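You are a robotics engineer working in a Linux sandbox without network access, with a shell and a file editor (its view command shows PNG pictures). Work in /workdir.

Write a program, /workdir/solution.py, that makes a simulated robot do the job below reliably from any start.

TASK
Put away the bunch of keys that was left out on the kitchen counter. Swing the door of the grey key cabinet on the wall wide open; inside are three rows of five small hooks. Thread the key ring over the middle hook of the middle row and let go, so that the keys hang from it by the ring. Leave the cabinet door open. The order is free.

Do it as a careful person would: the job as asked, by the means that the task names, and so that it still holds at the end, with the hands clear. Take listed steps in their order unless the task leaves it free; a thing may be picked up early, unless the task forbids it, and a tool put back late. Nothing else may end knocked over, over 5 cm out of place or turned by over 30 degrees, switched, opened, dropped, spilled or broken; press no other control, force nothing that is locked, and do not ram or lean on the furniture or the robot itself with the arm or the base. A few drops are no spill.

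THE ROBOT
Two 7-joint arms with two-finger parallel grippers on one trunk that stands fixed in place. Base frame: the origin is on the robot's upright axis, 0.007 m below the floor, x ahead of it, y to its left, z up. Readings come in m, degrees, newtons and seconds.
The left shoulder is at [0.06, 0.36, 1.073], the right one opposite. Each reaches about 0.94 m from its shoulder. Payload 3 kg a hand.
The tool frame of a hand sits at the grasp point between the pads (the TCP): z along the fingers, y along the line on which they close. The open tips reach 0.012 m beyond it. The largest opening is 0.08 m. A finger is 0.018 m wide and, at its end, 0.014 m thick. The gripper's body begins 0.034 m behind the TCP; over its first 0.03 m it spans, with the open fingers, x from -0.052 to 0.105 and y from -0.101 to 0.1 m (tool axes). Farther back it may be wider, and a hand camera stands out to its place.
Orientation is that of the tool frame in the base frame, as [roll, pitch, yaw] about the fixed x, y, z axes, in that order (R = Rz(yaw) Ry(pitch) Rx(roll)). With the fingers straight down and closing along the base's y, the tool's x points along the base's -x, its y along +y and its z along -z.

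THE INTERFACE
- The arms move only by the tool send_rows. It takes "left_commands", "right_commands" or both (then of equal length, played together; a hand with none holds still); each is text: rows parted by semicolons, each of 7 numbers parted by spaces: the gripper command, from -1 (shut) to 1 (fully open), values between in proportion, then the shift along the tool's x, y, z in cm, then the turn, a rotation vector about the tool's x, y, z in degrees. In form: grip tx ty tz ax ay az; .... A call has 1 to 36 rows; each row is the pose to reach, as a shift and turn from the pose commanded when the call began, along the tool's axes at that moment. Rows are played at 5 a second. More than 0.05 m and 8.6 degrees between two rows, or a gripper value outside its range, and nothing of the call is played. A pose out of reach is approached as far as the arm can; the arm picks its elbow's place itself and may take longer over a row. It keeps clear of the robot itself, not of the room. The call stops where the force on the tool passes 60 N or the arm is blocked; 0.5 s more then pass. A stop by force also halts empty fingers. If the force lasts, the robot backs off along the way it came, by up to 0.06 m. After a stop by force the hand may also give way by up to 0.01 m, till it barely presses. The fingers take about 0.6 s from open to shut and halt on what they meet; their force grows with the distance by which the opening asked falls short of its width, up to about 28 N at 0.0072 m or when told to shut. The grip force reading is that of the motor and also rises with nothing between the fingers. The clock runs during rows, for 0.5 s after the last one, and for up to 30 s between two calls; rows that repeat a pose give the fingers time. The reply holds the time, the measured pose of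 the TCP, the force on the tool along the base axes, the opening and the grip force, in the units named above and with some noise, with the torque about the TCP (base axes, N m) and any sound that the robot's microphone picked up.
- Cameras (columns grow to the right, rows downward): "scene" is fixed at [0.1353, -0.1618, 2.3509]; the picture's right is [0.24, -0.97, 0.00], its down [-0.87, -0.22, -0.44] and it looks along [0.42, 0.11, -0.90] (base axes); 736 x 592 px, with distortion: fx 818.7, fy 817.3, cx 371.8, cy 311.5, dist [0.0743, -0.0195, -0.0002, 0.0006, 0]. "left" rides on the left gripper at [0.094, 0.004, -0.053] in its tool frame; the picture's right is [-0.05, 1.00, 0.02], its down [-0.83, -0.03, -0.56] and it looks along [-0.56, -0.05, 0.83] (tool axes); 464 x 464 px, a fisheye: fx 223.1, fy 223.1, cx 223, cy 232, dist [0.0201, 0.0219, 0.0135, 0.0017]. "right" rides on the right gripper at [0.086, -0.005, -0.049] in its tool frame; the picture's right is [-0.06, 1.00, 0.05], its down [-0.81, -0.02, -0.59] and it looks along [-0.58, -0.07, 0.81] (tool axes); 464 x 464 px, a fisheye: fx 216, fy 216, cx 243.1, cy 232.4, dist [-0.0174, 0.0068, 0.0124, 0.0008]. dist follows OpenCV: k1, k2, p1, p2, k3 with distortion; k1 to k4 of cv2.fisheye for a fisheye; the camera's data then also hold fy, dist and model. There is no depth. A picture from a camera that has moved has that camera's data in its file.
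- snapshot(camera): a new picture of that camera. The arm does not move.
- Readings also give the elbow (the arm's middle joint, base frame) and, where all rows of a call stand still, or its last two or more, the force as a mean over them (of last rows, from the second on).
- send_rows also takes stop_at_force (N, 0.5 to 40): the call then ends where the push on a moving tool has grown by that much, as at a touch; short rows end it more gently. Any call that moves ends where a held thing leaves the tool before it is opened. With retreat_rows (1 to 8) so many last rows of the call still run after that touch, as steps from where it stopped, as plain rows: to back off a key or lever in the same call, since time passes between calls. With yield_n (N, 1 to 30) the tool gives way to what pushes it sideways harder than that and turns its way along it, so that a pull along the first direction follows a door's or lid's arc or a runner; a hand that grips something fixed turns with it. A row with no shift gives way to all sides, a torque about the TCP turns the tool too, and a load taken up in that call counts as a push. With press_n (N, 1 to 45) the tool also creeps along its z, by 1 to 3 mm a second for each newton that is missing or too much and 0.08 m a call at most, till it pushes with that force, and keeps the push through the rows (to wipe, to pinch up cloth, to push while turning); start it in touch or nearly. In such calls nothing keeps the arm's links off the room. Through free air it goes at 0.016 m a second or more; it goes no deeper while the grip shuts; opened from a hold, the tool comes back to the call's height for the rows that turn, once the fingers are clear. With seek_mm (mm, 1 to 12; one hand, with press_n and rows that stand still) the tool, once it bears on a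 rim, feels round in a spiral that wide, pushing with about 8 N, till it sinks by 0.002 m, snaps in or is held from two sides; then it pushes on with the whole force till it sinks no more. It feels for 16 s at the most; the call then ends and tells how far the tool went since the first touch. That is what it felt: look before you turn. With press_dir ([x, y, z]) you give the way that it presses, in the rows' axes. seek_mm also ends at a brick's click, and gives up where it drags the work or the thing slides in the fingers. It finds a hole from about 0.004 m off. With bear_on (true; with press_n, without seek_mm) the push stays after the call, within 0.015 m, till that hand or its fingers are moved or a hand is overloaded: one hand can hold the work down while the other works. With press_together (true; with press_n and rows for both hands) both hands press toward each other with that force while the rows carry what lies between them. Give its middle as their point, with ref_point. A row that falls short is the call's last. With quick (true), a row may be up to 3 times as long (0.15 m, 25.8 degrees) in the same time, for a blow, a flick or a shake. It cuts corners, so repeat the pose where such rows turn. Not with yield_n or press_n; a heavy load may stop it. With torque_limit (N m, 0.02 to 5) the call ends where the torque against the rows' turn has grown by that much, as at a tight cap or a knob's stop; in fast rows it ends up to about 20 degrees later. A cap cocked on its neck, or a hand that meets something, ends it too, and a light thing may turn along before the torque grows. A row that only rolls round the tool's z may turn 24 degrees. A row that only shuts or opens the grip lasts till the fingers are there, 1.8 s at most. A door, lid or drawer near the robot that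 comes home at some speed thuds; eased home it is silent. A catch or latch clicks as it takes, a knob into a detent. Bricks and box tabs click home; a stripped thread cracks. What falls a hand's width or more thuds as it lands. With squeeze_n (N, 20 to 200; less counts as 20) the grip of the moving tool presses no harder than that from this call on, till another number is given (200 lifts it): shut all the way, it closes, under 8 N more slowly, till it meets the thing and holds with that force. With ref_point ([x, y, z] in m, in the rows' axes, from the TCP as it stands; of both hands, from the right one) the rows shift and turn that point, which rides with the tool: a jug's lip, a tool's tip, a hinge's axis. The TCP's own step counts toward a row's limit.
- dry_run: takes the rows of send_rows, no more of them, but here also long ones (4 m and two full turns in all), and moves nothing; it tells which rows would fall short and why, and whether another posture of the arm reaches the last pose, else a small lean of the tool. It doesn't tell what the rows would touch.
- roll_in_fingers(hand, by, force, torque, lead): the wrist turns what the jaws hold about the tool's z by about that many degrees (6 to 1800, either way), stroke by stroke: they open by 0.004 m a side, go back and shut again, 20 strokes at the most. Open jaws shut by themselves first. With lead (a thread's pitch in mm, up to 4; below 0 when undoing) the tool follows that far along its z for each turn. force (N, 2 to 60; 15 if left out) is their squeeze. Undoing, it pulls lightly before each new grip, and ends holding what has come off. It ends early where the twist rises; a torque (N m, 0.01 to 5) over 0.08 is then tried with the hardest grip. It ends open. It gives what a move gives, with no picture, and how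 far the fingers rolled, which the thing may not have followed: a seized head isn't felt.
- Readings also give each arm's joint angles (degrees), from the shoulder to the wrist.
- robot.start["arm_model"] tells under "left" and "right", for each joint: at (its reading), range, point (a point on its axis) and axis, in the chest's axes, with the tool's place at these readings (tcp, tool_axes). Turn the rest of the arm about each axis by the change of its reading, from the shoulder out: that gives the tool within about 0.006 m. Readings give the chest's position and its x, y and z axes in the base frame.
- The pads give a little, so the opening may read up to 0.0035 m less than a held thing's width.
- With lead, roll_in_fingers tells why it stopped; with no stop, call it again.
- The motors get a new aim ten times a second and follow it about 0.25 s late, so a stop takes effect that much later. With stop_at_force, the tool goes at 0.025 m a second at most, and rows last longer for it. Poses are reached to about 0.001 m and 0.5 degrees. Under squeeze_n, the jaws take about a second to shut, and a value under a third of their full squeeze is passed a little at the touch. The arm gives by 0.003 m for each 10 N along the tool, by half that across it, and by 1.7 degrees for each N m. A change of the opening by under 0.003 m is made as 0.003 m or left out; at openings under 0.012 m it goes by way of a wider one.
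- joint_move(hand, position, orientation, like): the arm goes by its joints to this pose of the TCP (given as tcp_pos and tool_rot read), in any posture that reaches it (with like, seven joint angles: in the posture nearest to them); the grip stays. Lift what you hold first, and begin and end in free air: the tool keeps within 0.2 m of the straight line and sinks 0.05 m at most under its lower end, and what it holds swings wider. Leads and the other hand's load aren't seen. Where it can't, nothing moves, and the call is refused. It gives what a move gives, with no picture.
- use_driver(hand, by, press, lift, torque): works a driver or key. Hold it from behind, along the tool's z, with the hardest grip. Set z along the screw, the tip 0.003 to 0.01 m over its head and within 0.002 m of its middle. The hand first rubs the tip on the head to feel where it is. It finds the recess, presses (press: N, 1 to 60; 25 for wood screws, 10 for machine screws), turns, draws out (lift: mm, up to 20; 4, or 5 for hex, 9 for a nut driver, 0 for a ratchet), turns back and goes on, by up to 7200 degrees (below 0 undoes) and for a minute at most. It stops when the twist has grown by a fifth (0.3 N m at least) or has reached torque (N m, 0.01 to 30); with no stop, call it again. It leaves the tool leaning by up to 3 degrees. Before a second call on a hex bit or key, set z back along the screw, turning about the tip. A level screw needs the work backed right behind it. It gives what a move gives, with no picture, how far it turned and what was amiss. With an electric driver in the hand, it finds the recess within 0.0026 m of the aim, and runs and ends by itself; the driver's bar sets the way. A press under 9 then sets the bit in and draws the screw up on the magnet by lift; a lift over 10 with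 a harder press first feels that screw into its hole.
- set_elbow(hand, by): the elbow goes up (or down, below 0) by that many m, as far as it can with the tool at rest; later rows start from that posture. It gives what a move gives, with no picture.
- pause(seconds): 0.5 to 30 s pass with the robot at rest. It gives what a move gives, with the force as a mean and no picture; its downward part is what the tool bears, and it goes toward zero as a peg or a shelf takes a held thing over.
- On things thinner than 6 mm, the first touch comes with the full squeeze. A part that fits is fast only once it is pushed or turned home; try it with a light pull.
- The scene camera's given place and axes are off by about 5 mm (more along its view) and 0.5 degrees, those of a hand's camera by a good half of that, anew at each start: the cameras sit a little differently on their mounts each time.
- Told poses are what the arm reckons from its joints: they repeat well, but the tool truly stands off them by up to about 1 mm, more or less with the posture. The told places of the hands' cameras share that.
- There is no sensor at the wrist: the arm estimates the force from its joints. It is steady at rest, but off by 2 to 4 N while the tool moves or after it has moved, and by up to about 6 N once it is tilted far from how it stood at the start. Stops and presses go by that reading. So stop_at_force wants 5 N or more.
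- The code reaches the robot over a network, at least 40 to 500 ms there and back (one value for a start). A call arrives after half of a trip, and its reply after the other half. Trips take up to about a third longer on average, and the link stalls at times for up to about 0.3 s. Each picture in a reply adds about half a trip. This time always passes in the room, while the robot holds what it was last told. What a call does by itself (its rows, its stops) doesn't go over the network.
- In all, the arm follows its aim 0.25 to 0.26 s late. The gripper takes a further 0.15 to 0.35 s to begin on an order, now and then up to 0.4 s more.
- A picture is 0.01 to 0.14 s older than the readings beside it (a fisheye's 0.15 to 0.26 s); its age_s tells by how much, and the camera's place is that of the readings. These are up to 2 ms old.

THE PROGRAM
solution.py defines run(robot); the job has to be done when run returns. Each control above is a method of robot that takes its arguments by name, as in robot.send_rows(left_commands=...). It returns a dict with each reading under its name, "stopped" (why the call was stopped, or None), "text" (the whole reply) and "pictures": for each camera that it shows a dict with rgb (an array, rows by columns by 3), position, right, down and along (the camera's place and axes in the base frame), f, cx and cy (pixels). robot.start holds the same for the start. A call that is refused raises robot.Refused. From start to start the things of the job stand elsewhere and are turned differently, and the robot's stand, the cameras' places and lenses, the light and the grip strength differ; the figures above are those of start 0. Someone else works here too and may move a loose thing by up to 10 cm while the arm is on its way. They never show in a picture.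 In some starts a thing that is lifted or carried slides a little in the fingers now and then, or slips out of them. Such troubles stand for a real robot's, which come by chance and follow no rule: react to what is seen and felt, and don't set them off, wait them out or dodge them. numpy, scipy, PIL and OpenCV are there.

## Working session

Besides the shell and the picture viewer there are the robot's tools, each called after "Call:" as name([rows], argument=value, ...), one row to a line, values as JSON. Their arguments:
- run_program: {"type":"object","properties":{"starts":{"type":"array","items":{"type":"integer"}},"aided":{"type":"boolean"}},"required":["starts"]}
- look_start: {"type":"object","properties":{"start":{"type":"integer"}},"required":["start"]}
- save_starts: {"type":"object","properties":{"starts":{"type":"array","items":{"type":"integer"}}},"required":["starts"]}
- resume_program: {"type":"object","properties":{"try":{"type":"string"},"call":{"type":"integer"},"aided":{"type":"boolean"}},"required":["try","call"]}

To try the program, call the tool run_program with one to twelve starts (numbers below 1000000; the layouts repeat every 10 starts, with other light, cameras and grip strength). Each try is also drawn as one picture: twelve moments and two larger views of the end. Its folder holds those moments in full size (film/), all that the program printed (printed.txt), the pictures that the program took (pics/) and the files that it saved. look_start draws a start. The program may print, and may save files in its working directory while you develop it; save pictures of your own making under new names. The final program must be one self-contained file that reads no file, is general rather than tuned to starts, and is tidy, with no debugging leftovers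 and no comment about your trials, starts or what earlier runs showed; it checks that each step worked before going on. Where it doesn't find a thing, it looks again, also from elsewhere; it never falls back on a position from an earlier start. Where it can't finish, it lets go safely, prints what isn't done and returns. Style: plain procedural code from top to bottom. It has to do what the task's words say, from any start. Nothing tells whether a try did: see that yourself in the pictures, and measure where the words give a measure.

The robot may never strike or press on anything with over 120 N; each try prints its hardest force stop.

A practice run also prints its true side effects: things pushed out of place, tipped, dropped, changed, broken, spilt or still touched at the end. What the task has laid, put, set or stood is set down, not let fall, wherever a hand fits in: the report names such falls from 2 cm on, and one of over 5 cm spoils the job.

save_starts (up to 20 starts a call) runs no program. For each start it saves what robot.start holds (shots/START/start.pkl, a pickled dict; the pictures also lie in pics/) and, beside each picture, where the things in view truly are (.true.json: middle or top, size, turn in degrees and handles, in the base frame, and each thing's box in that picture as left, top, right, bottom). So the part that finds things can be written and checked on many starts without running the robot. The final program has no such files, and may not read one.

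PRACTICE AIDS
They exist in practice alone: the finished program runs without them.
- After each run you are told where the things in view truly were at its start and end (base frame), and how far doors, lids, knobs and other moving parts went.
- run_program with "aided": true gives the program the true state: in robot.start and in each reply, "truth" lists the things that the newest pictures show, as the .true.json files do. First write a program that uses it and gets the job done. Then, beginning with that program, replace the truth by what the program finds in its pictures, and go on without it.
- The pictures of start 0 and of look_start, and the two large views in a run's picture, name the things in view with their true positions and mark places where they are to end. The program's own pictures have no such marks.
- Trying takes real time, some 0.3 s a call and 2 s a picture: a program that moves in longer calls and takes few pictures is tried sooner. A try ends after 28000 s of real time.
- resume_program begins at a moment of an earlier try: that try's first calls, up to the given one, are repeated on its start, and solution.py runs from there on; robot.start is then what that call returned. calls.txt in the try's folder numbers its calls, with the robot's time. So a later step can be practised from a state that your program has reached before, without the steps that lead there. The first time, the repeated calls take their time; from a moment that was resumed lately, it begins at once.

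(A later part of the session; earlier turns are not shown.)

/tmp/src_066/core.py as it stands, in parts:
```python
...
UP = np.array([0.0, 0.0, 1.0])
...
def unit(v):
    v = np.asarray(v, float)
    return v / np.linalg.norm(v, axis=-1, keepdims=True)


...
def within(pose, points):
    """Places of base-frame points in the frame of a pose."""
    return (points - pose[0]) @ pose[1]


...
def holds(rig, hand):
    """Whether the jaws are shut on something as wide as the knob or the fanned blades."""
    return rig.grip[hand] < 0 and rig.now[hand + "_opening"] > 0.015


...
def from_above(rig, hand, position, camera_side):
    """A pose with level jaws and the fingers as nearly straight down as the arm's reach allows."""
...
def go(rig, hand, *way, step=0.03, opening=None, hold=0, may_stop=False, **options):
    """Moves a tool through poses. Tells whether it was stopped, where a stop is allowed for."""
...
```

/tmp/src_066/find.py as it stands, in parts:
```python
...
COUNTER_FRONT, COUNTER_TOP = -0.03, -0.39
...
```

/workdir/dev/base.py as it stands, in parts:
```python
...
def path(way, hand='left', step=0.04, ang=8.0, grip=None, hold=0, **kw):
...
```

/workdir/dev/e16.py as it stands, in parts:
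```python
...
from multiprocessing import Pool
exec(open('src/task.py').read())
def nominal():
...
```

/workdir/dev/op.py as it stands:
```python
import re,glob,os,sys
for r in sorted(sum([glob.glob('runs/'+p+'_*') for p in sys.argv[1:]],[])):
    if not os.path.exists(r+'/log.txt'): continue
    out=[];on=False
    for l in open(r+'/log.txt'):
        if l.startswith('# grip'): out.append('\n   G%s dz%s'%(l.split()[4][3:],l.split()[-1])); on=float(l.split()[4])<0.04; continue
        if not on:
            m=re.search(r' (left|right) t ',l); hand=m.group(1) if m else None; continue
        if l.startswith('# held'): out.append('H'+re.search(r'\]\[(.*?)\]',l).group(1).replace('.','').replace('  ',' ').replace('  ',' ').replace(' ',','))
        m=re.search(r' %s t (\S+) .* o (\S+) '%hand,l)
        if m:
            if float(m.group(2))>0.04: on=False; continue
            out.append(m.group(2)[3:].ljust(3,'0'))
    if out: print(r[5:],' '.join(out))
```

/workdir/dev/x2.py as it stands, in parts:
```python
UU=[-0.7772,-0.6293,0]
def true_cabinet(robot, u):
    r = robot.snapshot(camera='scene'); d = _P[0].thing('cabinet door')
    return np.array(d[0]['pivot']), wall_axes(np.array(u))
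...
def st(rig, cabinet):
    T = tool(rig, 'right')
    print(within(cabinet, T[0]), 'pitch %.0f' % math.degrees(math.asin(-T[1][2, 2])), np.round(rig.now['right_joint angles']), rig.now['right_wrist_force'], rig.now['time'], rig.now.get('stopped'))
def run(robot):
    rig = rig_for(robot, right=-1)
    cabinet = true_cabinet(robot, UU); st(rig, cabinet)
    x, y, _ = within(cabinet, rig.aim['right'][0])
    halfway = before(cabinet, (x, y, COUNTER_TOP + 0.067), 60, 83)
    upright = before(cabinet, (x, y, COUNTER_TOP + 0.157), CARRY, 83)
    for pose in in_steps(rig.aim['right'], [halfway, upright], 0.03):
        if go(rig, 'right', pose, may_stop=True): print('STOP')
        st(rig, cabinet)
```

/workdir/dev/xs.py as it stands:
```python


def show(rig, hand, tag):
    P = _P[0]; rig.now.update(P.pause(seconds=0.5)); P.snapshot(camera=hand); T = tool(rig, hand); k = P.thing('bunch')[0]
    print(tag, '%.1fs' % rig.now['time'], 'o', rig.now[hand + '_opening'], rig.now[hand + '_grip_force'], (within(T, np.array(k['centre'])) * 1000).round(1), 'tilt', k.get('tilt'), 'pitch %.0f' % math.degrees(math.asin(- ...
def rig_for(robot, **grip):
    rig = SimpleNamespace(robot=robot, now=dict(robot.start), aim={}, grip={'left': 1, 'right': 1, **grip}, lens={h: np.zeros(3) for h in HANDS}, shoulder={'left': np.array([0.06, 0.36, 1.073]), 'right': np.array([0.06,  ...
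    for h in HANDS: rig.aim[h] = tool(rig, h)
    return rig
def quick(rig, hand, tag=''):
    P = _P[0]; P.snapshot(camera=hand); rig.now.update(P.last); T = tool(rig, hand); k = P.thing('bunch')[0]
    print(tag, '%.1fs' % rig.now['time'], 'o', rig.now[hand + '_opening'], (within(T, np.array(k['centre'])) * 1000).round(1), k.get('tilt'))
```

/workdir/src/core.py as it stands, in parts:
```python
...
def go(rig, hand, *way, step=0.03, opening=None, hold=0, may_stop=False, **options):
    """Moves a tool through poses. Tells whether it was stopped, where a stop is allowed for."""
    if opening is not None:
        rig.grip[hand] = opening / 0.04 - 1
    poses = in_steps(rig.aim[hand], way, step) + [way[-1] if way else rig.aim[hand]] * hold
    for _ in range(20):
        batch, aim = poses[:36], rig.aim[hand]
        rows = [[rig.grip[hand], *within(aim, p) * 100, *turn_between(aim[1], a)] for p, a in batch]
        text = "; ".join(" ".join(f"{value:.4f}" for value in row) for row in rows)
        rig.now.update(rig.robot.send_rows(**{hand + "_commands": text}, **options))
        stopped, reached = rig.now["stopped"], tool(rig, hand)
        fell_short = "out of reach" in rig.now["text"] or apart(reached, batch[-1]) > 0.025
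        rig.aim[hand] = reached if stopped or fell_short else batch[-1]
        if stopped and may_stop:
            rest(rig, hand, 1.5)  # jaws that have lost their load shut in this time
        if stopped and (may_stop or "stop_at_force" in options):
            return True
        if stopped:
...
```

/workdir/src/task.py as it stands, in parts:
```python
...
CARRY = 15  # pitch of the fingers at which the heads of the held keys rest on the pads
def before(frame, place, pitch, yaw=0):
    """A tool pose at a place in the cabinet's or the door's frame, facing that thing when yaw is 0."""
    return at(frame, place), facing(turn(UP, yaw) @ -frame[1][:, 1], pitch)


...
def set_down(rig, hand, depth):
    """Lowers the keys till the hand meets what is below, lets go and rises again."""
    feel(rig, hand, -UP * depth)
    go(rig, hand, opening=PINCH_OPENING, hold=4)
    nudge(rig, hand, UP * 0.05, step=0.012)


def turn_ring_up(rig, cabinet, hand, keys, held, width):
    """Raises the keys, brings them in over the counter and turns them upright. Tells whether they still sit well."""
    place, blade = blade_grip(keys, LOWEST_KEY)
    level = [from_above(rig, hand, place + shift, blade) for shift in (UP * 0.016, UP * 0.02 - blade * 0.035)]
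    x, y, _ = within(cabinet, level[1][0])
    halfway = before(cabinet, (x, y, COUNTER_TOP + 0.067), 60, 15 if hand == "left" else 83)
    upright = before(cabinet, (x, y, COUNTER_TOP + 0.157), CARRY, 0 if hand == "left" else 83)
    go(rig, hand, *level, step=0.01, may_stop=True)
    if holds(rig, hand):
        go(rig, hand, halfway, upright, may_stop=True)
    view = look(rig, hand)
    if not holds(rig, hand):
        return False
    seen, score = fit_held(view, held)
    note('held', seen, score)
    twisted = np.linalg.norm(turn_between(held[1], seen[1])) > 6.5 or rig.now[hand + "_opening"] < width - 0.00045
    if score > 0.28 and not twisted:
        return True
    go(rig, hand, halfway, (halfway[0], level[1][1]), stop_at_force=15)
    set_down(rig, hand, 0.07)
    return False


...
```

Call:
resume_program(try="runs/066_start204", call=66, aided=true)

```text
start 204: the program ran to its end; ended at 119 s after 14 calls; force stops 0; side effects: house keys is still touched; picture: runs/068_start204/film.png
truly, at the start (base frame, m): key cabinet door middle [0.696, -0.281, 1.306], turned to 0.0 degrees (shut 0.0, open 105.0); bunch of keys middle [0.724, 0.113, 0.944], turned 124.0 degrees
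truly, at the end (base frame, m): key cabinet door middle [0.696, -0.281, 1.306], turned to 0.0 degrees (shut 0.0, open 105.0); bunch of keys middle [0.71, 0.112, 1.092], turned -83.0 degrees; blank pine plaque middle [0.72, 0.114, 0.936], turned -38.0 degrees; blank pine plaque middle [0.721, 0.114, 0.928], turned -38.0 degrees; blank pine plaque middle [0.72, 0.114, 0.92], turned 141.0 degrees; microwave door middle [0.843, 0.17, 1.067], turned to 0.0 degrees (shut 0.0, open 100.0); microwave time dial middle [0.975, -0.038, 1.073], turned to -0.0 degrees (shut 0.0, open 330.0); microwave stop button middle [0.969, -0.015, 0.966], slid to -0.0 (shut 0.0, open 0.002); microwave start button middle [0.996, -0.049, 0.966], slid to -0.0 (shut 0.0, open 0.002); microwave turntable middle [0.99, 0.275, 0.965], turned to 0.0 degrees (shut 0.0, open 90.0); coffee machine switch middle [0.747, 0.446, 0.934], turned to -7.0 degrees (shut -7.0, open 7.0); teaspoon middle [0.528, 0.434, 0.923], turned 132.0 degrees; coffee jug middle [0.754, 0.526, 1.022], turned -141.0 degrees
truly, parts that move: key cabinet door turns from 0 (shut) to 105 (open) degrees: 0 at the start, 0 to 0 on the way, 0 at the end; microwave door turns from 0 (shut) to 100 (open) degrees: 0 at the start, 0 to 0 on the way, 0 at the end; microwave time dial turns from 0 (shut) to 330 (open) degrees: -0 at the start, -0 to -0 on the way, -0 at the end; microwave stop button slides from 0 (shut) to 2 (open) mm: -0 at the start, -0 to -0 on the way, -0 at the end; coffee machine switch turns from -7 (shut) to 7 (open) degrees: -7 at the start, -7 to -7 on the way, -7 at the end; microwave turntable turns from 0 (shut) to 90 (open) degrees: 0 at the start, 0 to 0 on the way, 0 at the end; microwave start button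 slides from 0 (shut) to 2 (open) mm: -0 at the start, -0 to -0 on the way, -0 at the end; right counter cupboard door turns from 0 (shut) to 94 (open) degrees: 0 at the start, 0 to 0 on the way, 0 at the end
[-0.1007  0.2882 -0.343 ] pitch 89 [ 43.  60. -16.  43.  14.  78. -21.] [0.5, -0.6, -0.5] 107.9 None
[-0.1012  0.2887 -0.3401] pitch 84 [ 47.  52. -20.  58.  18.  66. -20.] [0.7, 0.3, 0.1] 108.7 None
[-0.1006  0.2892 -0.3361] pitch 79 [ 49.  48. -20.  67.  18.  57. -18.] [0.6, -0.5, -0.1] 109.5 None
[-0.1009  0.2897 -0.3328] pitch 75 [ 50.  45. -21.  74.  20.  49. -16.] [-0.6, -0.7, -1.0] 110.3 None
[-0.101   0.2891 -0.3293] pitch 69 [ 52.  42. -22.  80.  21.  41. -14.] [-0.1, 0.2, -1.7] 111.0 None
[-0.1009  0.2882 -0.3258] pitch 65 [ 54.  41. -22.  84.  22.  34. -12.] [0.1, 0.8, -1.2] 111.8 None
[-0.1008  0.2887 -0.3225] pitch 59 [ 55.  39. -23.  88.  23.  26.  -9.] [-0.4, 1.0, -0.5] 112.7 None
[-0.1003  0.2895 -0.3096] pitch 53 [ 55.  37. -22.  92.  24.  17. -11.] [-0.9, -0.1, -1.6] 113.5 None
[-0.1004  0.2891 -0.2969] pitch 47 [ 54.  36. -18.  96.  26.   7. -14.] [0.6, 0.7, -0.9] 114.3 None
[-0.1003  0.2898 -0.2843] pitch 40 [ 51.  35. -14.  98.  28.  -1. -17.] [0.6, 0.4, -1.9] 115.0 None
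[-0.1006  0.2892 -0.2711] pitch 34 [ 46.  35.  -6.  99.  28. -10. -20.] [0.7, 0.3, -1.3] 115.8 None
[-0.0998  0.2891 -0.2582] pitch 27 [ 38.  35.   2. 100.  24. -20. -20.] [1.2, -0.5, -1.4] 116.8 None
[-0.1005  0.2894 -0.2456] pitch 21 [ 34.  36.   7. 101.  20. -27. -19.] [0.8, -0.3, -2.3] 117.7 None
[-0.1003  0.2892 -0.2352] pitch 16 [ 41.  37.  -4. 101.  10. -32.  -4.] [0.9, 0.3, -1.1] 118.6 None
cpu 0
```

```bash
cd /workdir && python - <<'E'
s=open('src/task.py').read()
def rep(a,b):
    global s
    assert s.count(a)==1,a
    s=s.replace(a,b)
rep('''    level = [from_above(rig, hand, place + shift, blade) for shift in (UP * 0.016, UP * 0.02 - blade * 0.035)]
    x, y, _ = within(cabinet, level[1][0])
    halfway = before(cabinet, (x, y, COUNTER_TOP + 0.067), 60, 15 if hand == "left" else 83)
    upright = before(cabinet, (x, y, COUNTER_TOP + 0.157), CARRY, 0 if hand == "left" else 83)
    go(rig, hand, *level, step=0.01, may_stop=True)
    if holds(rig, hand):
        go(rig, hand, halfway, upright, may_stop=True)
''','''    level = [from_above(rig, hand, place + UP * rise - blade * inward, blade)
             for rise, inward in ((0.016, 0), (0.02, 0.035), (0.042, 0.035))]
    x, y, _ = within(cabinet, level[-1][0])
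    halfway = before(cabinet, (x, y, COUNTER_TOP + 0.075), 60, 15 if hand == "left" else 83)
    upright = before(cabinet, (x, y, COUNTER_TOP + 0.16), *((CARRY, 0) if hand == "left" else (22, 83)))
    go(rig, hand, *level, step=0.008, may_stop=True)
    if holds(rig, hand):
        go(rig, hand, halfway, upright, may_stop=True)
''')
rep("(halfway[0], level[1][1])","(halfway[0], level[-1][1])")
rep("    set_down(rig, hand, 0.07)\n","    set_down(rig, hand, 0.08)\n")
open('src/task.py','w').write(s)
s=open('dev/x2.py').read()
s=s[:s.index('def run')]+'''def run(robot):
    rig = rig_for(robot, right=-1)
    cabinet = true_cabinet(robot, UU); st(rig, cabinet)
    x, y, _ = within(cabinet, rig.aim['right'][0]); blade = unit(rig.aim['right'][1][:, 0] * (1, 1, 0))
    top = from_above(rig, 'right', rig.aim['right'][0] + UP * 0.022, blade)
    halfway = before(cabinet, (x, y, COUNTER_TOP + 0.075), 60, 83)
    for pitch in (22, 15, 22):
        go(rig, 'right', top, step=0.008); st(rig, cabinet)
        upright = before(cabinet, (x, y, COUNTER_TOP + 0.16), pitch, 83)
        if go(rig, 'right', halfway, upright, may_stop=True): print('STOP')
        st(rig, cabinet)
        go(rig, 'right', halfway, top, stop_at_force=15)
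'''
open('dev/x2.py','w').write(s)
E
dev/mk dev/xs.py dev/x2.py
```

```text
1047 solution.py
```

Call:
resume_program(try="runs/066_start204", call=66, aided=true)

```text
start 204: the program ran to its end; ended at 135 s after 10 calls; force stops 0; side effects: house keys is still touched; picture: runs/069_start204/film.png
truly, at the start (base frame, m): key cabinet door middle [0.696, -0.281, 1.306], turned to 0.0 degrees (shut 0.0, open 105.0); bunch of keys middle [0.724, 0.113, 0.944], turned 124.0 degrees
truly, at the end (base frame, m): key cabinet door middle [0.696, -0.281, 1.306], turned to 0.0 degrees (shut 0.0, open 105.0); bunch of keys middle [0.717, 0.126, 0.983], turned -97.0 degrees; middle third key hook top [0.726, -0.318, 1.315], turned -141.0 degrees; blank pine plaque middle [0.721, 0.115, 0.936], turned -39.0 degrees; blank pine plaque middle [0.721, 0.114, 0.928], turned -38.0 degrees; blank pine plaque middle [0.72, 0.114, 0.92], turned 141.0 degrees; microwave door middle [0.843, 0.17, 1.067], turned to 0.0 degrees (shut 0.0, open 100.0); microwave stop button middle [0.969, -0.015, 0.966], slid to -0.0 (shut 0.0, open 0.002); microwave time dial middle [0.975, -0.038, 1.073], turned to -0.0 degrees (shut 0.0, open 330.0); microwave start button middle [0.996, -0.049, 0.966], slid to -0.0 (shut 0.0, open 0.002); microwave turntable middle [0.99, 0.275, 0.965], turned to 0.0 degrees (shut 0.0, open 90.0); teaspoon middle [0.528, 0.434, 0.923], turned 132.0 degrees; coffee jug middle [0.754, 0.526, 1.022], turned -141.0 degrees
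truly, parts that move: key cabinet door turns from 0 (shut) to 105 (open) degrees: 0 at the start, 0 to 0 on the way, 0 at the end; microwave door turns from 0 (shut) to 100 (open) degrees: 0 at the start, 0 to 0 on the way, 0 at the end; microwave stop button slides from 0 (shut) to 2 (open) mm: -0 at the start, -0 to -0 on the way, -0 at the end; microwave time dial turns from 0 (shut) to 330 (open) degrees: -0 at the start, -0 to -0 on the way, -0 at the end; microwave start button slides from 0 (shut) to 2 (open) mm: -0 at the start, -0 to -0 on the way, -0 at the end; microwave turntable turns from 0 (shut) to 90 (open) degrees: 0 at the start, 0 to 0 on the way, 0 at the end
[-0.1007  0.2882 -0.343 ] pitch 89 [ 43.  60. -16.  43.  14.  78. -21.] [0.5, -0.6, -0.5] 107.9 None
[-0.1006  0.2897 -0.321 ] pitch 88 [ 43.  56. -16.  47.  14.  77. -21.] [0.4, -0.3, -1.3] 109.1 None
[-0.0999  0.2905 -0.2294] pitch 22 [ 36.  34.   5. 101.  21. -25. -19.] [1.7, 1.4, -1.0] 111.9 None
[-0.1004  0.2891 -0.3208] pitch 88 [ 45.  56. -21.  47.  18.  77. -22.] [0.5, -1.5, -0.6] 117.7 None
[-0.1001  0.2893 -0.2292] pitch 15 [ 92.  63. -73.  90. 150.  21. -94.] [2.2, 0.1, -0.7] 121.7 None
[-0.1009  0.2894 -0.3211] pitch 88 [ 58.  67. -58.  44.  52.  85. -31.] [1.3, -1.3, -0.2] 127.5 None
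[-0.1003  0.2885 -0.2298] pitch 22 [ 86.  52. -60.  87. 132.  14. -90.] [1.6, -0.2, -2.2] 130.2 None
cpu 0
```

```bash
cd /workdir && cat > dev/lim.py <<'E'
import re,glob,os,sys
import numpy as np
R=np.array([[-164.0, 164.0], [-99.0, 99.0], [-164.0, 164.0], [30, 174.0], [-164.0, 164.0], [-33.0, 179.0], [-209.0, 119.0]])
for r in sorted(sum([glob.glob('runs/'+p+'_*') for p in sys.argv[1:]],[])):
    if not os.path.exists(r+'/log.txt'): continue
    for l in open(r+'/log.txt'):
        m=re.search(r'^(\d+) \S+ (\S*) (left|right) .* q (\[.*?\])(.*)',l)
        if not m: continue
        q=np.array(eval(m.group(4))); mg=np.minimum(q-R[:,0],R[:,1]-q)
        if mg.min()<=7 or 'out of reach' in l: print(r[5:],m.group(1),m.group(2).split('/')[-1],m.group(3),q,'j%d'%(mg.argmin()+1),mg.min(),re.sub(r'.*arm can:','',m.group(5))[:90])
E
python dev/lim.py 042 064 065; dev/mk
```

```text
042_start40 70 turn_ring_up right [ 33  48  13  82  19 -26 -24] j6 7.0   
042_start44 67 turn_ring_up right [ 48  38 -12 101   8 -33   3] j6 0.0   
064_start100 70 turn_ring_up right [ 33  47  12  84  16 -27 -22] j6 6.0   
064_start104 67 turn_ring_up right [ 52  39 -19 101   4 -32  10] j6 1.0   
065_start109 182 turn_ring_up right [ 44  39  -1  98  16 -33 -11] j6 0.0   
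065_start110 122 turn_ring_up right [ 33  47  14  83  18 -27 -24] j6 6.0   
065_start110 130 fetch_keys right [ 45  63 -21  32  20  70  -5] j4 2.0  row 4 (row 4: the arm is stretched; short by 0.01 m and 0.0 degrees)
065_start110 131 fetch_keys right [ 44  64 -19  28  18  72  -4] j4 -2.0   
065_start110 232 turn_ring_up right [ 36  47   9  83  18 -26 -21] j6 7.0   
065_start120 70 turn_ring_up right [ 33  48  13  83  17 -27 -23] j6 6.0   
1008 solution.py
```

Call:
run_program(starts=[204,214,217,218,211,219], aided=true)

```text
start 204: the program ran to its end; ended at 198 s after 116 calls; force stops 0; side effects: none; picture: runs/070_start204/film.png
truly, at the start (base frame, m): key cabinet door middle [0.696, -0.281, 1.306], turned to 0.0 degrees (shut 0.0, open 105.0); bunch of keys middle [0.724, 0.113, 0.944], turned 124.0 degrees
truly, at the end (base frame, m): key cabinet door middle [0.735, -0.051, 1.306], turned to 102.3 degrees (shut 0.0, open 105.0); bunch of keys middle [0.727, -0.32, 1.283], turned 124.0 degrees; middle third key hook top [0.726, -0.318, 1.315], turned -141.0 degrees
truly, parts that move: key cabinet door turns from 0 (shut) to 105 (open) degrees: 0 at the start, 0 to 102.3 on the way, 102.3 at the end; microwave door turns from 0 (shut) to 100 (open) degrees: 0 at the start, 0 to 0 on the way, 0 at the end; microwave time dial turns from 0 (shut) to 330 (open) degrees: -0 at the start, -0 to -0 on the way, -0 at the end; microwave stop button slides from 0 (shut) to 2 (open) mm: -0 at the start, -0 to -0 on the way, -0 at the end; coffee machine switch turns from -7 (shut) to 7 (open) degrees: -7 at the start, -7 to -7 on the way, -7 at the end; microwave turntable turns from 0 (shut) to 90 (open) degrees: 0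 at the start, 0 to 0 on the way, 0 at the end; microwave start button slides from 0 (shut) to 2 (open) mm: -0 at the start, -0 to -0 on the way, -0 at the end; right counter cupboard door turns from 0 (shut) to 94 (open) degrees: 0 at the start, 0 to 0 on the way, 0 at the end
cpu 20

start 214: the program ran to its end; ended at 260 s after 134 calls; force stops 0; side effects: none; picture: runs/070_start214/film.png
truly, at the start (base frame, m): key cabinet door middle [0.696, -0.281, 1.306], turned to 0.0 degrees (shut 0.0, open 105.0); bunch of keys middle [0.724, 0.113, 0.944], turned 124.0 degrees; middle third key hook top [0.727, -0.318, 1.315], turned -141.0 degrees
truly, at the end (base frame, m): key cabinet door middle [0.736, -0.05, 1.306], turned to 102.6 degrees (shut 0.0, open 105.0); bunch of keys middle [0.727, -0.32, 1.283], turned 119.0 degrees; middle third key hook top [0.727, -0.318, 1.315], turned -141.0 degrees
truly, parts that move: key cabinet door turns from 0 (shut) to 105 (open) degrees: 0 at the start, 0 to 102.6 on the way, 102.6 at the end; microwave door turns from 0 (shut) to 100 (open) degrees: 0 at the start, 0 to 0 on the way, 0 at the end; microwave time dial turns from 0 (shut) to 330 (open) degrees: -0 at the start, -0 to -0 on the way, -0 at the end; coffee machine switch turns from -7 (shut) to 7 (open) degrees: -7 at the start, -7 to -7 on the way, -7 at the end; microwave turntable turns from 0 (shut) to 90 (open) degrees: 0 at the start, 0 to 0 on the way, 0 at the end; microwave stop button slides from 0 (shut) to 2 (open) mm: -0 at the start, -0 to -0 on the way, -0 at the end; microwave start button slides from 0 (shut) to 2 (open) mm: -0 at the start, -0 to -0 on the way, -0 at the end; right counter cupboard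 door turns from 0 (shut) to 94 (open) degrees: 0 at the start, 0 to 0 on the way, 0 at the end
cpu 23

start 217: the program ran to its end; ended at 220 s after 100 calls; force stops 0; side effects: house keys on the floor; picture: runs/070_start217/film.png
truly, at the start (base frame, m): key cabinet door middle [0.695, -0.189, 1.305], turned to 0.0 degrees (shut 0.0, open 105.0); bunch of keys middle [0.767, 0.076, 0.943], turned 134.0 degrees
truly, at the end (base frame, m): key cabinet door middle [0.644, -0.073, 1.305], turned to 50.0 degrees (shut 0.0, open 105.0); middle third key hook top [0.73, -0.222, 1.314], turned -134.0 degrees; microwave door middle [0.785, 0.277, 1.066], turned to 0.0 degrees (shut 0.0, open 100.0); teaspoon middle [0.457, 0.37, 0.922], turned 169.0 degrees; blank pine plaque middle [0.766, 0.079, 0.935], turned -37.0 degrees; blank pine plaque middle [0.765, 0.077, 0.927], turned -37.0 degrees; blank pine plaque middle [0.765, 0.078, 0.919], turned 143.0 degrees; printed mug middle [0.458, 0.516, 0.963], turned -82.0 degrees; coffee machine switch middle [0.656, 0.539, 0.934], turned to -7.0 degrees (shut -7.0, open 7.0); microwave time dial middle [0.943, 0.088, 1.072], turned to -0.0 degrees (shut 0.0, open 330.0); microwave stop button middle [0.933, 0.109, 0.965], slid to -0.0 (shut 0.0, open 0.002); coffee jug middle [0.653, 0.619, 1.021], turned -134.0 degrees; microwave turntable middle [0.917, 0.4, 0.964], turned to 0.0 degrees (shut 0.0, open 90.0)
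truly, parts that move: key cabinet door turns from 0 (shut) to 105 (open) degrees: 0 at the start, 0 to 50.2 on the way, 50 at the end; microwave door turns from 0 (shut) to 100 (open) degrees: 0 at the start, 0 to 0 on the way, 0 at the end; microwave time dial turns from 0 (shut) to 330 (open) degrees: -0 at the start, -0 to -0 on the way, -0 at the end; microwave stop button slides from 0 (shut) to 2 (open) mm: -0 at the start, -0 to -0 on the way, -0 at the end; coffee machine switch turns from -7 (shut) to 7 (open) degrees: -7 at the start, -7 to -7 on the way, -7 at the end; microwave start button slides from 0 (shut) to 2 (open) mm: -0 at the start, -0 to -0 on the way, -0 at the end; microwave turntable turns from 0 (shut) to 90 (open) degrees: 0 at the start, 0 to 0 on the way, 0 at the end; right counter cupboard door turns from 0 (shut) to 94 (open) degrees: 0 at the start, 0 to 0 on the way, 0 at the end
Stopping: the keys were not found on the counter.
Not done: the cabinet door is not seen wide open.
Not done: the keys do not hang on the middle hook.
cpu 24

start 218: the program ran to its end; ended at 179 s after 107 calls; force stops 0; side effects: none; picture: runs/070_start218/film.png
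truly, at the start (base frame, m): key cabinet door middle [0.627, 0.384, 1.307], turned to 18.4 degrees (shut 0.0, open 105.0); bunch of keys middle [0.534, 0.64, 0.945], turned -174.0 degrees
truly, at the end (base frame, m): key cabinet door middle [0.526, 0.556, 1.307], turned to 101.6 degrees (shut 0.0, open 105.0); bunch of keys middle [0.724, 0.375, 1.285], turned 150.0 degrees; middle third key hook top [0.722, 0.376, 1.316], turned -92.0 degrees
truly, parts that move: key cabinet door turns from 0 (shut) to 105 (open) degrees: 18.4 at the start, 18.4 to 101.6 on the way, 101.6 at the end; microwave door turns from 0 (shut) to 100 (open) degrees: 0 at the start, 0 to 0 on the way, 0 at the end; microwave time dial turns from 0 (shut) to 330 (open) degrees: -0 at the start, -0 to -0 on the way, -0 at the end; microwave stop button slides from 0 (shut) to 2 (open) mm: -0 at the start, -0 to -0 on the way, -0 at the end; microwave start button slides from 0 (shut) to 2 (open) mm: -0 at the start, -0 to -0 on the way, -0 at the end; coffee machine switch turns from -7 (shut) to 7 (open) degrees: -7 at the start, -7 to -7 on the way, -7 at the end; microwave turntable turns from 0 (shut) to 90 (open) degrees: 0 at the start, 0 to 0 on the way, 0 at the end; right counter cupboard door turns from 0 (shut) to 94 (open) degrees: 0 at the start, 0 to 0 on the way, 0 at the end
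cpu 20

start 211: the program ran to its end; ended at 182 s after 107 calls; force stops 0; side effects: none; picture: runs/070_start211/film.png
truly, at the start (base frame, m): key cabinet door middle [0.707, -0.155, 1.297], turned to 0.0 degrees (shut 0.0, open 105.0); bunch of keys middle [0.669, 0.251, 0.935], turned 150.0 degrees; middle third key hook top [0.742, -0.188, 1.306], turned -136.0 degrees
truly, at the end (base frame, m): key cabinet door middle [0.722, 0.078, 1.297], turned to 101.7 degrees (shut 0.0, open 105.0); bunch of keys middle [0.742, -0.19, 1.275], turned 117.0 degrees; middle third key hook top [0.742, -0.188, 1.306], turned -136.0 degrees
truly, parts that move: key cabinet door turns from 0 (shut) to 105 (open) degrees: 0 at the start, 0 to 101.7 on the way, 101.7 at the end; microwave door turns from 0 (shut) to 100 (open) degrees: 0 at the start, 0 to 0 on the way, 0 at the end; microwave time dial turns from 0 (shut) to 330 (open) degrees: -0 at the start, -0 to -0 on the way, -0 at the end; microwave stop button slides from 0 (shut) to 2 (open) mm: -0 at the start, -0 to -0 on the way, -0 at the end; microwave start button slides from 0 (shut) to 2 (open) mm: -0 at the start, -0 to -0 on the way, -0 at the end; microwave turntable turns from 0 (shut) to 90 (open) degrees: 0 at the start, 0 to 0 on the way, 0 at the end; coffee machine switch turns from -7 (shut) to 7 (open) degrees: -7 at the start, -7 to -7 on the way, -7 at the end; right counter cupboard door turns from 0 (shut) to 94 (open) degrees: 0 at the start, 0 to 0 on the way, 0 at the end
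cpu 20

start 219: the program ran to its end; ended at 126 s after 75 calls; force stops 0; side effects: house keys on the floor; picture: runs/070_start219/film.png
truly, at the start (base frame, m): key cabinet door middle [0.706, -0.167, 1.307], turned to 20.4 degrees (shut 0.0, open 105.0); bunch of keys middle [0.818, 0.086, 0.945], turned 118.0 degrees; middle third key hook top [0.768, -0.247, 1.316], turned -139.0 degrees
truly, at the end (base frame, m): key cabinet door middle [0.706, -0.167, 1.307], turned to 20.4 degrees (shut 0.0, open 105.0); bunch of keys middle [0.577, 0.092, 0.124], turned -77.0 degrees; microwave door middle [0.864, 0.245, 1.068], turned to 0.0 degrees (shut 0.0, open 100.0)
truly, parts that move: key cabinet door turns from 0 (shut) to 105 (open) degrees: 20.4 at the start, 20.4 to 20.4 on the way, 20.4 at the end; microwave door turns from 0 (shut) to 100 (open) degrees: 0 at the start, 0 to 0 on the way, 0 at the end; microwave time dial turns from 0 (shut) to 330 (open) degrees: -0 at the start, -0 to -0 on the way, -0 at the end; microwave stop button slides from 0 (shut) to 2 (open) mm: -0 at the start, -0 to -0 on the way, -0 at the end; microwave start button slides from 0 (shut) to 2 (open) mm: -0 at the start, -0 to -0 on the way, -0 at the end; coffee machine switch turns from -7 (shut) to 7 (open) degrees: -7 at the start, -7 to -7 on the way, -7 at the end; microwave turntable turns from 0 (shut) to 90 (open) degrees: 0 at the start, 0 to 0 on the way, 0 at the end; right counter cupboard door turns from 0 (shut) to 94 (open) degrees: 0 at the start, 0 to 0 on the way, 0 at the end
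REFUSED fetch_keys/carry_clear joint_move it found no way there; nothing moved
Stopping: the right hand was stopped on its way.
Not done: the cabinet door is not seen wide open.
Not done: the keys do not hang on the middle hook.
cpu 16
```

```bash
cd /workdir && python dev/op.py 070; python dev/lim.py 070; for r in 217 219; do echo $r; grep -B7 -A16 -m1 "^# grip" runs/070_start$r/log.txt | grep -v " snap " | sed -E 's/ send_rows//; s/[a-z_]+\///g; s/, /,/g; s/; the commanded pose is now the measured one//' | cut -c1-230; done
```

```text
070_start204 
   G355 dz2.9 355 355 355 H-178,-0,-31 355 355 355 355 355 355 355 355 H-180,0,-31 355 355 355
070_start211 
   G354 dz2.2 354 354 354 H-179,0,-31 354 354 354 354 354 354 354 354 H-180,1,-29 354 354 354
070_start214 
   G355 dz2.2 355 355 355 H180,-1,-32 353 352 352 352 352 352 352 352 H-178,1,-29 352 352 352
070_start217 
   G353 dz2.7 353 353 000
070_start218 
   G353 dz2.4 353 353 353 H-180,0,-29 353 353 353 353 353 353 353 353 H-178,2,-29 353 353 350
070_start219 
   G356 dz2.8 356 356 356 356 354 354 H-178,6,-31 345 000
217
# keys 0.58 [0.4,0.0,0.4] 1
68 take_keys left t 151.9 p [0.727,0.0441,0.9709] F [-0.5,0.3,0.6] o 0.0475 0.1 q [27,40,-2,75,1,65,78]  
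# keys 0.46 [0.2,0.2,0.4] 1
71 take_keys left t 156.2 p [0.7269,0.0445,0.9659] F [-0.5,0.7,1.6] o 0.0475 0.0 q [27,40,-2,75,1,65,78]  
72 feel left t 159.8 p [0.7267,0.0441,0.9457] F [-0.3,0.8,0.6] o 0.0475 0.1 q [27,41,-2,76,1,62,78]  
73 take_keys left t 162.6 p [0.7267,0.0438,0.9461] F [-0.7,0.6,0.4] o 0.0353 28.6 q [27,41,-2,76,2,63,78]  
# grip 0.00 o 0.0353 dz 2.7
74 take_keys left t 164.1 p [0.7264,0.0438,0.9508] F [0.3,-0.7,-0.7] o 0.0353 28.2 q [27,41,-2,76,2,63,78]  
75 turn_ring_up left t 167.2 p [0.7479,0.0726,0.9854] F [-0.1,0.1,-1.6] o 0.0353 29.0 q [24,41,-2,70,2,69,75]  
76 turn_ring_up left t 171.8 p [0.748,0.0725,1.0407] F [0.2,1.5,-0.8] o 0.0 19.8 q [-19,34,45,113,-4,-10,-24] stopped in row 18 (left hand): the held thing left the tool heard: thud
80 fetch_keys left t 178.4 p [0.7484,0.0721,1.0806] F [-1.2,1.5,-1.4] o 0.0475 0.0 q [-22,30,48,112,-4,-6,-22]  
81 fetch_keys left t 180.9 p [0.5874,0.1682,1.1556] F [0.4,0.0,-0.3] o 0.0475 0.2 q [-104,27,124,137,-12,22,-19]  
82 joint_move fetch_keys left t 185.7 p [0.6009,0.183,1.1571] F [1.3,0.2,-1.4] o 0.0475 0.0 q [-7,1,26,105,0,74,-26]  
83 glide left t 187.2 p [0.6018,0.1828,1.1558] F [1.5,0.4,-0.3] o 0.0475 0.0 q [-7,2,26,104,-1,75,-26]  
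# keys 0.20 [40.8,118.0,942.7] 137
86 glide left t 193.0 p [0.6794,0.1201,1.0778] F [-0.8,0.8,0.7] o 0.0475 0.0 q [1,22,24,90,-10,70,13]  
# keys 0.21 [-310.3,228.7,902.7] 102
89 glide left t 198.7 p [0.5514,0.2183,1.1064] F [0.5,-0.1,-0.3] o 0.0475 0.0 q [-5,-8,20,122,3,66,30]  
# keys 0.19 [-12.1,132.6,942.7] 137
219
# keys 0.66 [-0.1,0.2,1.9] 1
59 take_keys right t 100.4 p [0.7714,0.0715,0.9738] F [-0.5,-1.0,-0.3] o 0.0471 0.1 q [40,60,-20,43,17,67,-1]  
# keys 0.44 [0.0,0.2,1.9] 1
62 take_keys right t 103.1 p [0.7705,0.0702,0.9686] F [-0.9,-0.4,0.6] o 0.0471 0.0 q [40,60,-20,44,18,67,-1]  
63 feel right t 106.3 p [0.7701,0.0703,0.9486] F [-0.7,1.1,0.5] o 0.0471 0.1 q [40,61,-19,46,18,64,-2]  
64 take_keys right t 108.7 p [0.77,0.0704,0.9487] F [-0.6,1.1,0.6] o 0.0356 32.8 q [40,61,-19,46,18,64,-2]  
# grip 0.00 o 0.0356 dz 2.8
65 take_keys right t 109.7 p [0.7696,0.0702,0.9531] F [-0.1,0.5,-1.1] o 0.0356 32.7 q [40,60,-19,46,18,65,-2]  
66 take_keys right t 111.2 p [0.7454,0.057,0.9565] F [-1.1,0.5,-2.8] o 0.0356 33.2 q [40,60,-19,44,17,75,-1]  
67 take_keys right t 113.6 p [0.7458,0.0583,0.9474] F [-1.2,0.4,1.5] o 0.0356 32.7 q [40,60,-18,46,17,73,-2]  
68 take_keys right t 114.8 p [0.7455,0.0573,0.9564] F [-1.8,-1.0,-2.5] o 0.0356 32.9 q [40,60,-18,45,16,75,-1]  
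69 turn_ring_up right t 117.8 p [0.8032,0.0874,0.9875] F [-1.4,-0.1,-0.5] o 0.0354 32.9 q [39,63,-18,41,17,57,-1]  
70 turn_ring_up right t 120.2 p [0.8033,0.0875,1.0763] F [-0.1,-0.6,-1.0] o 0.0354 32.7 q [24,47,18,77,33,-13,-43]  
# held 0.59 [-26.6,2.2,4.6][-178.    6.  -31.] o 0.0354 err [-0.9,-0.5,-0.5]
73 carry_clear right t 124.0 p [0.6553,0.0999,1.227] F [0.4,-0.7,-0.4] o 0.0345 32.6 q [27,19,22,104,42,-23,-43]  
74 joint_move carry_clear right t 126.0 p [0.555,0.1414,1.3425] F [-2.3,-0.6,2.1] o 0.0 24.2 q [39,3,10,109,22,-8,-22] stopped (right hand): the held thing left the tool heard: thud
```

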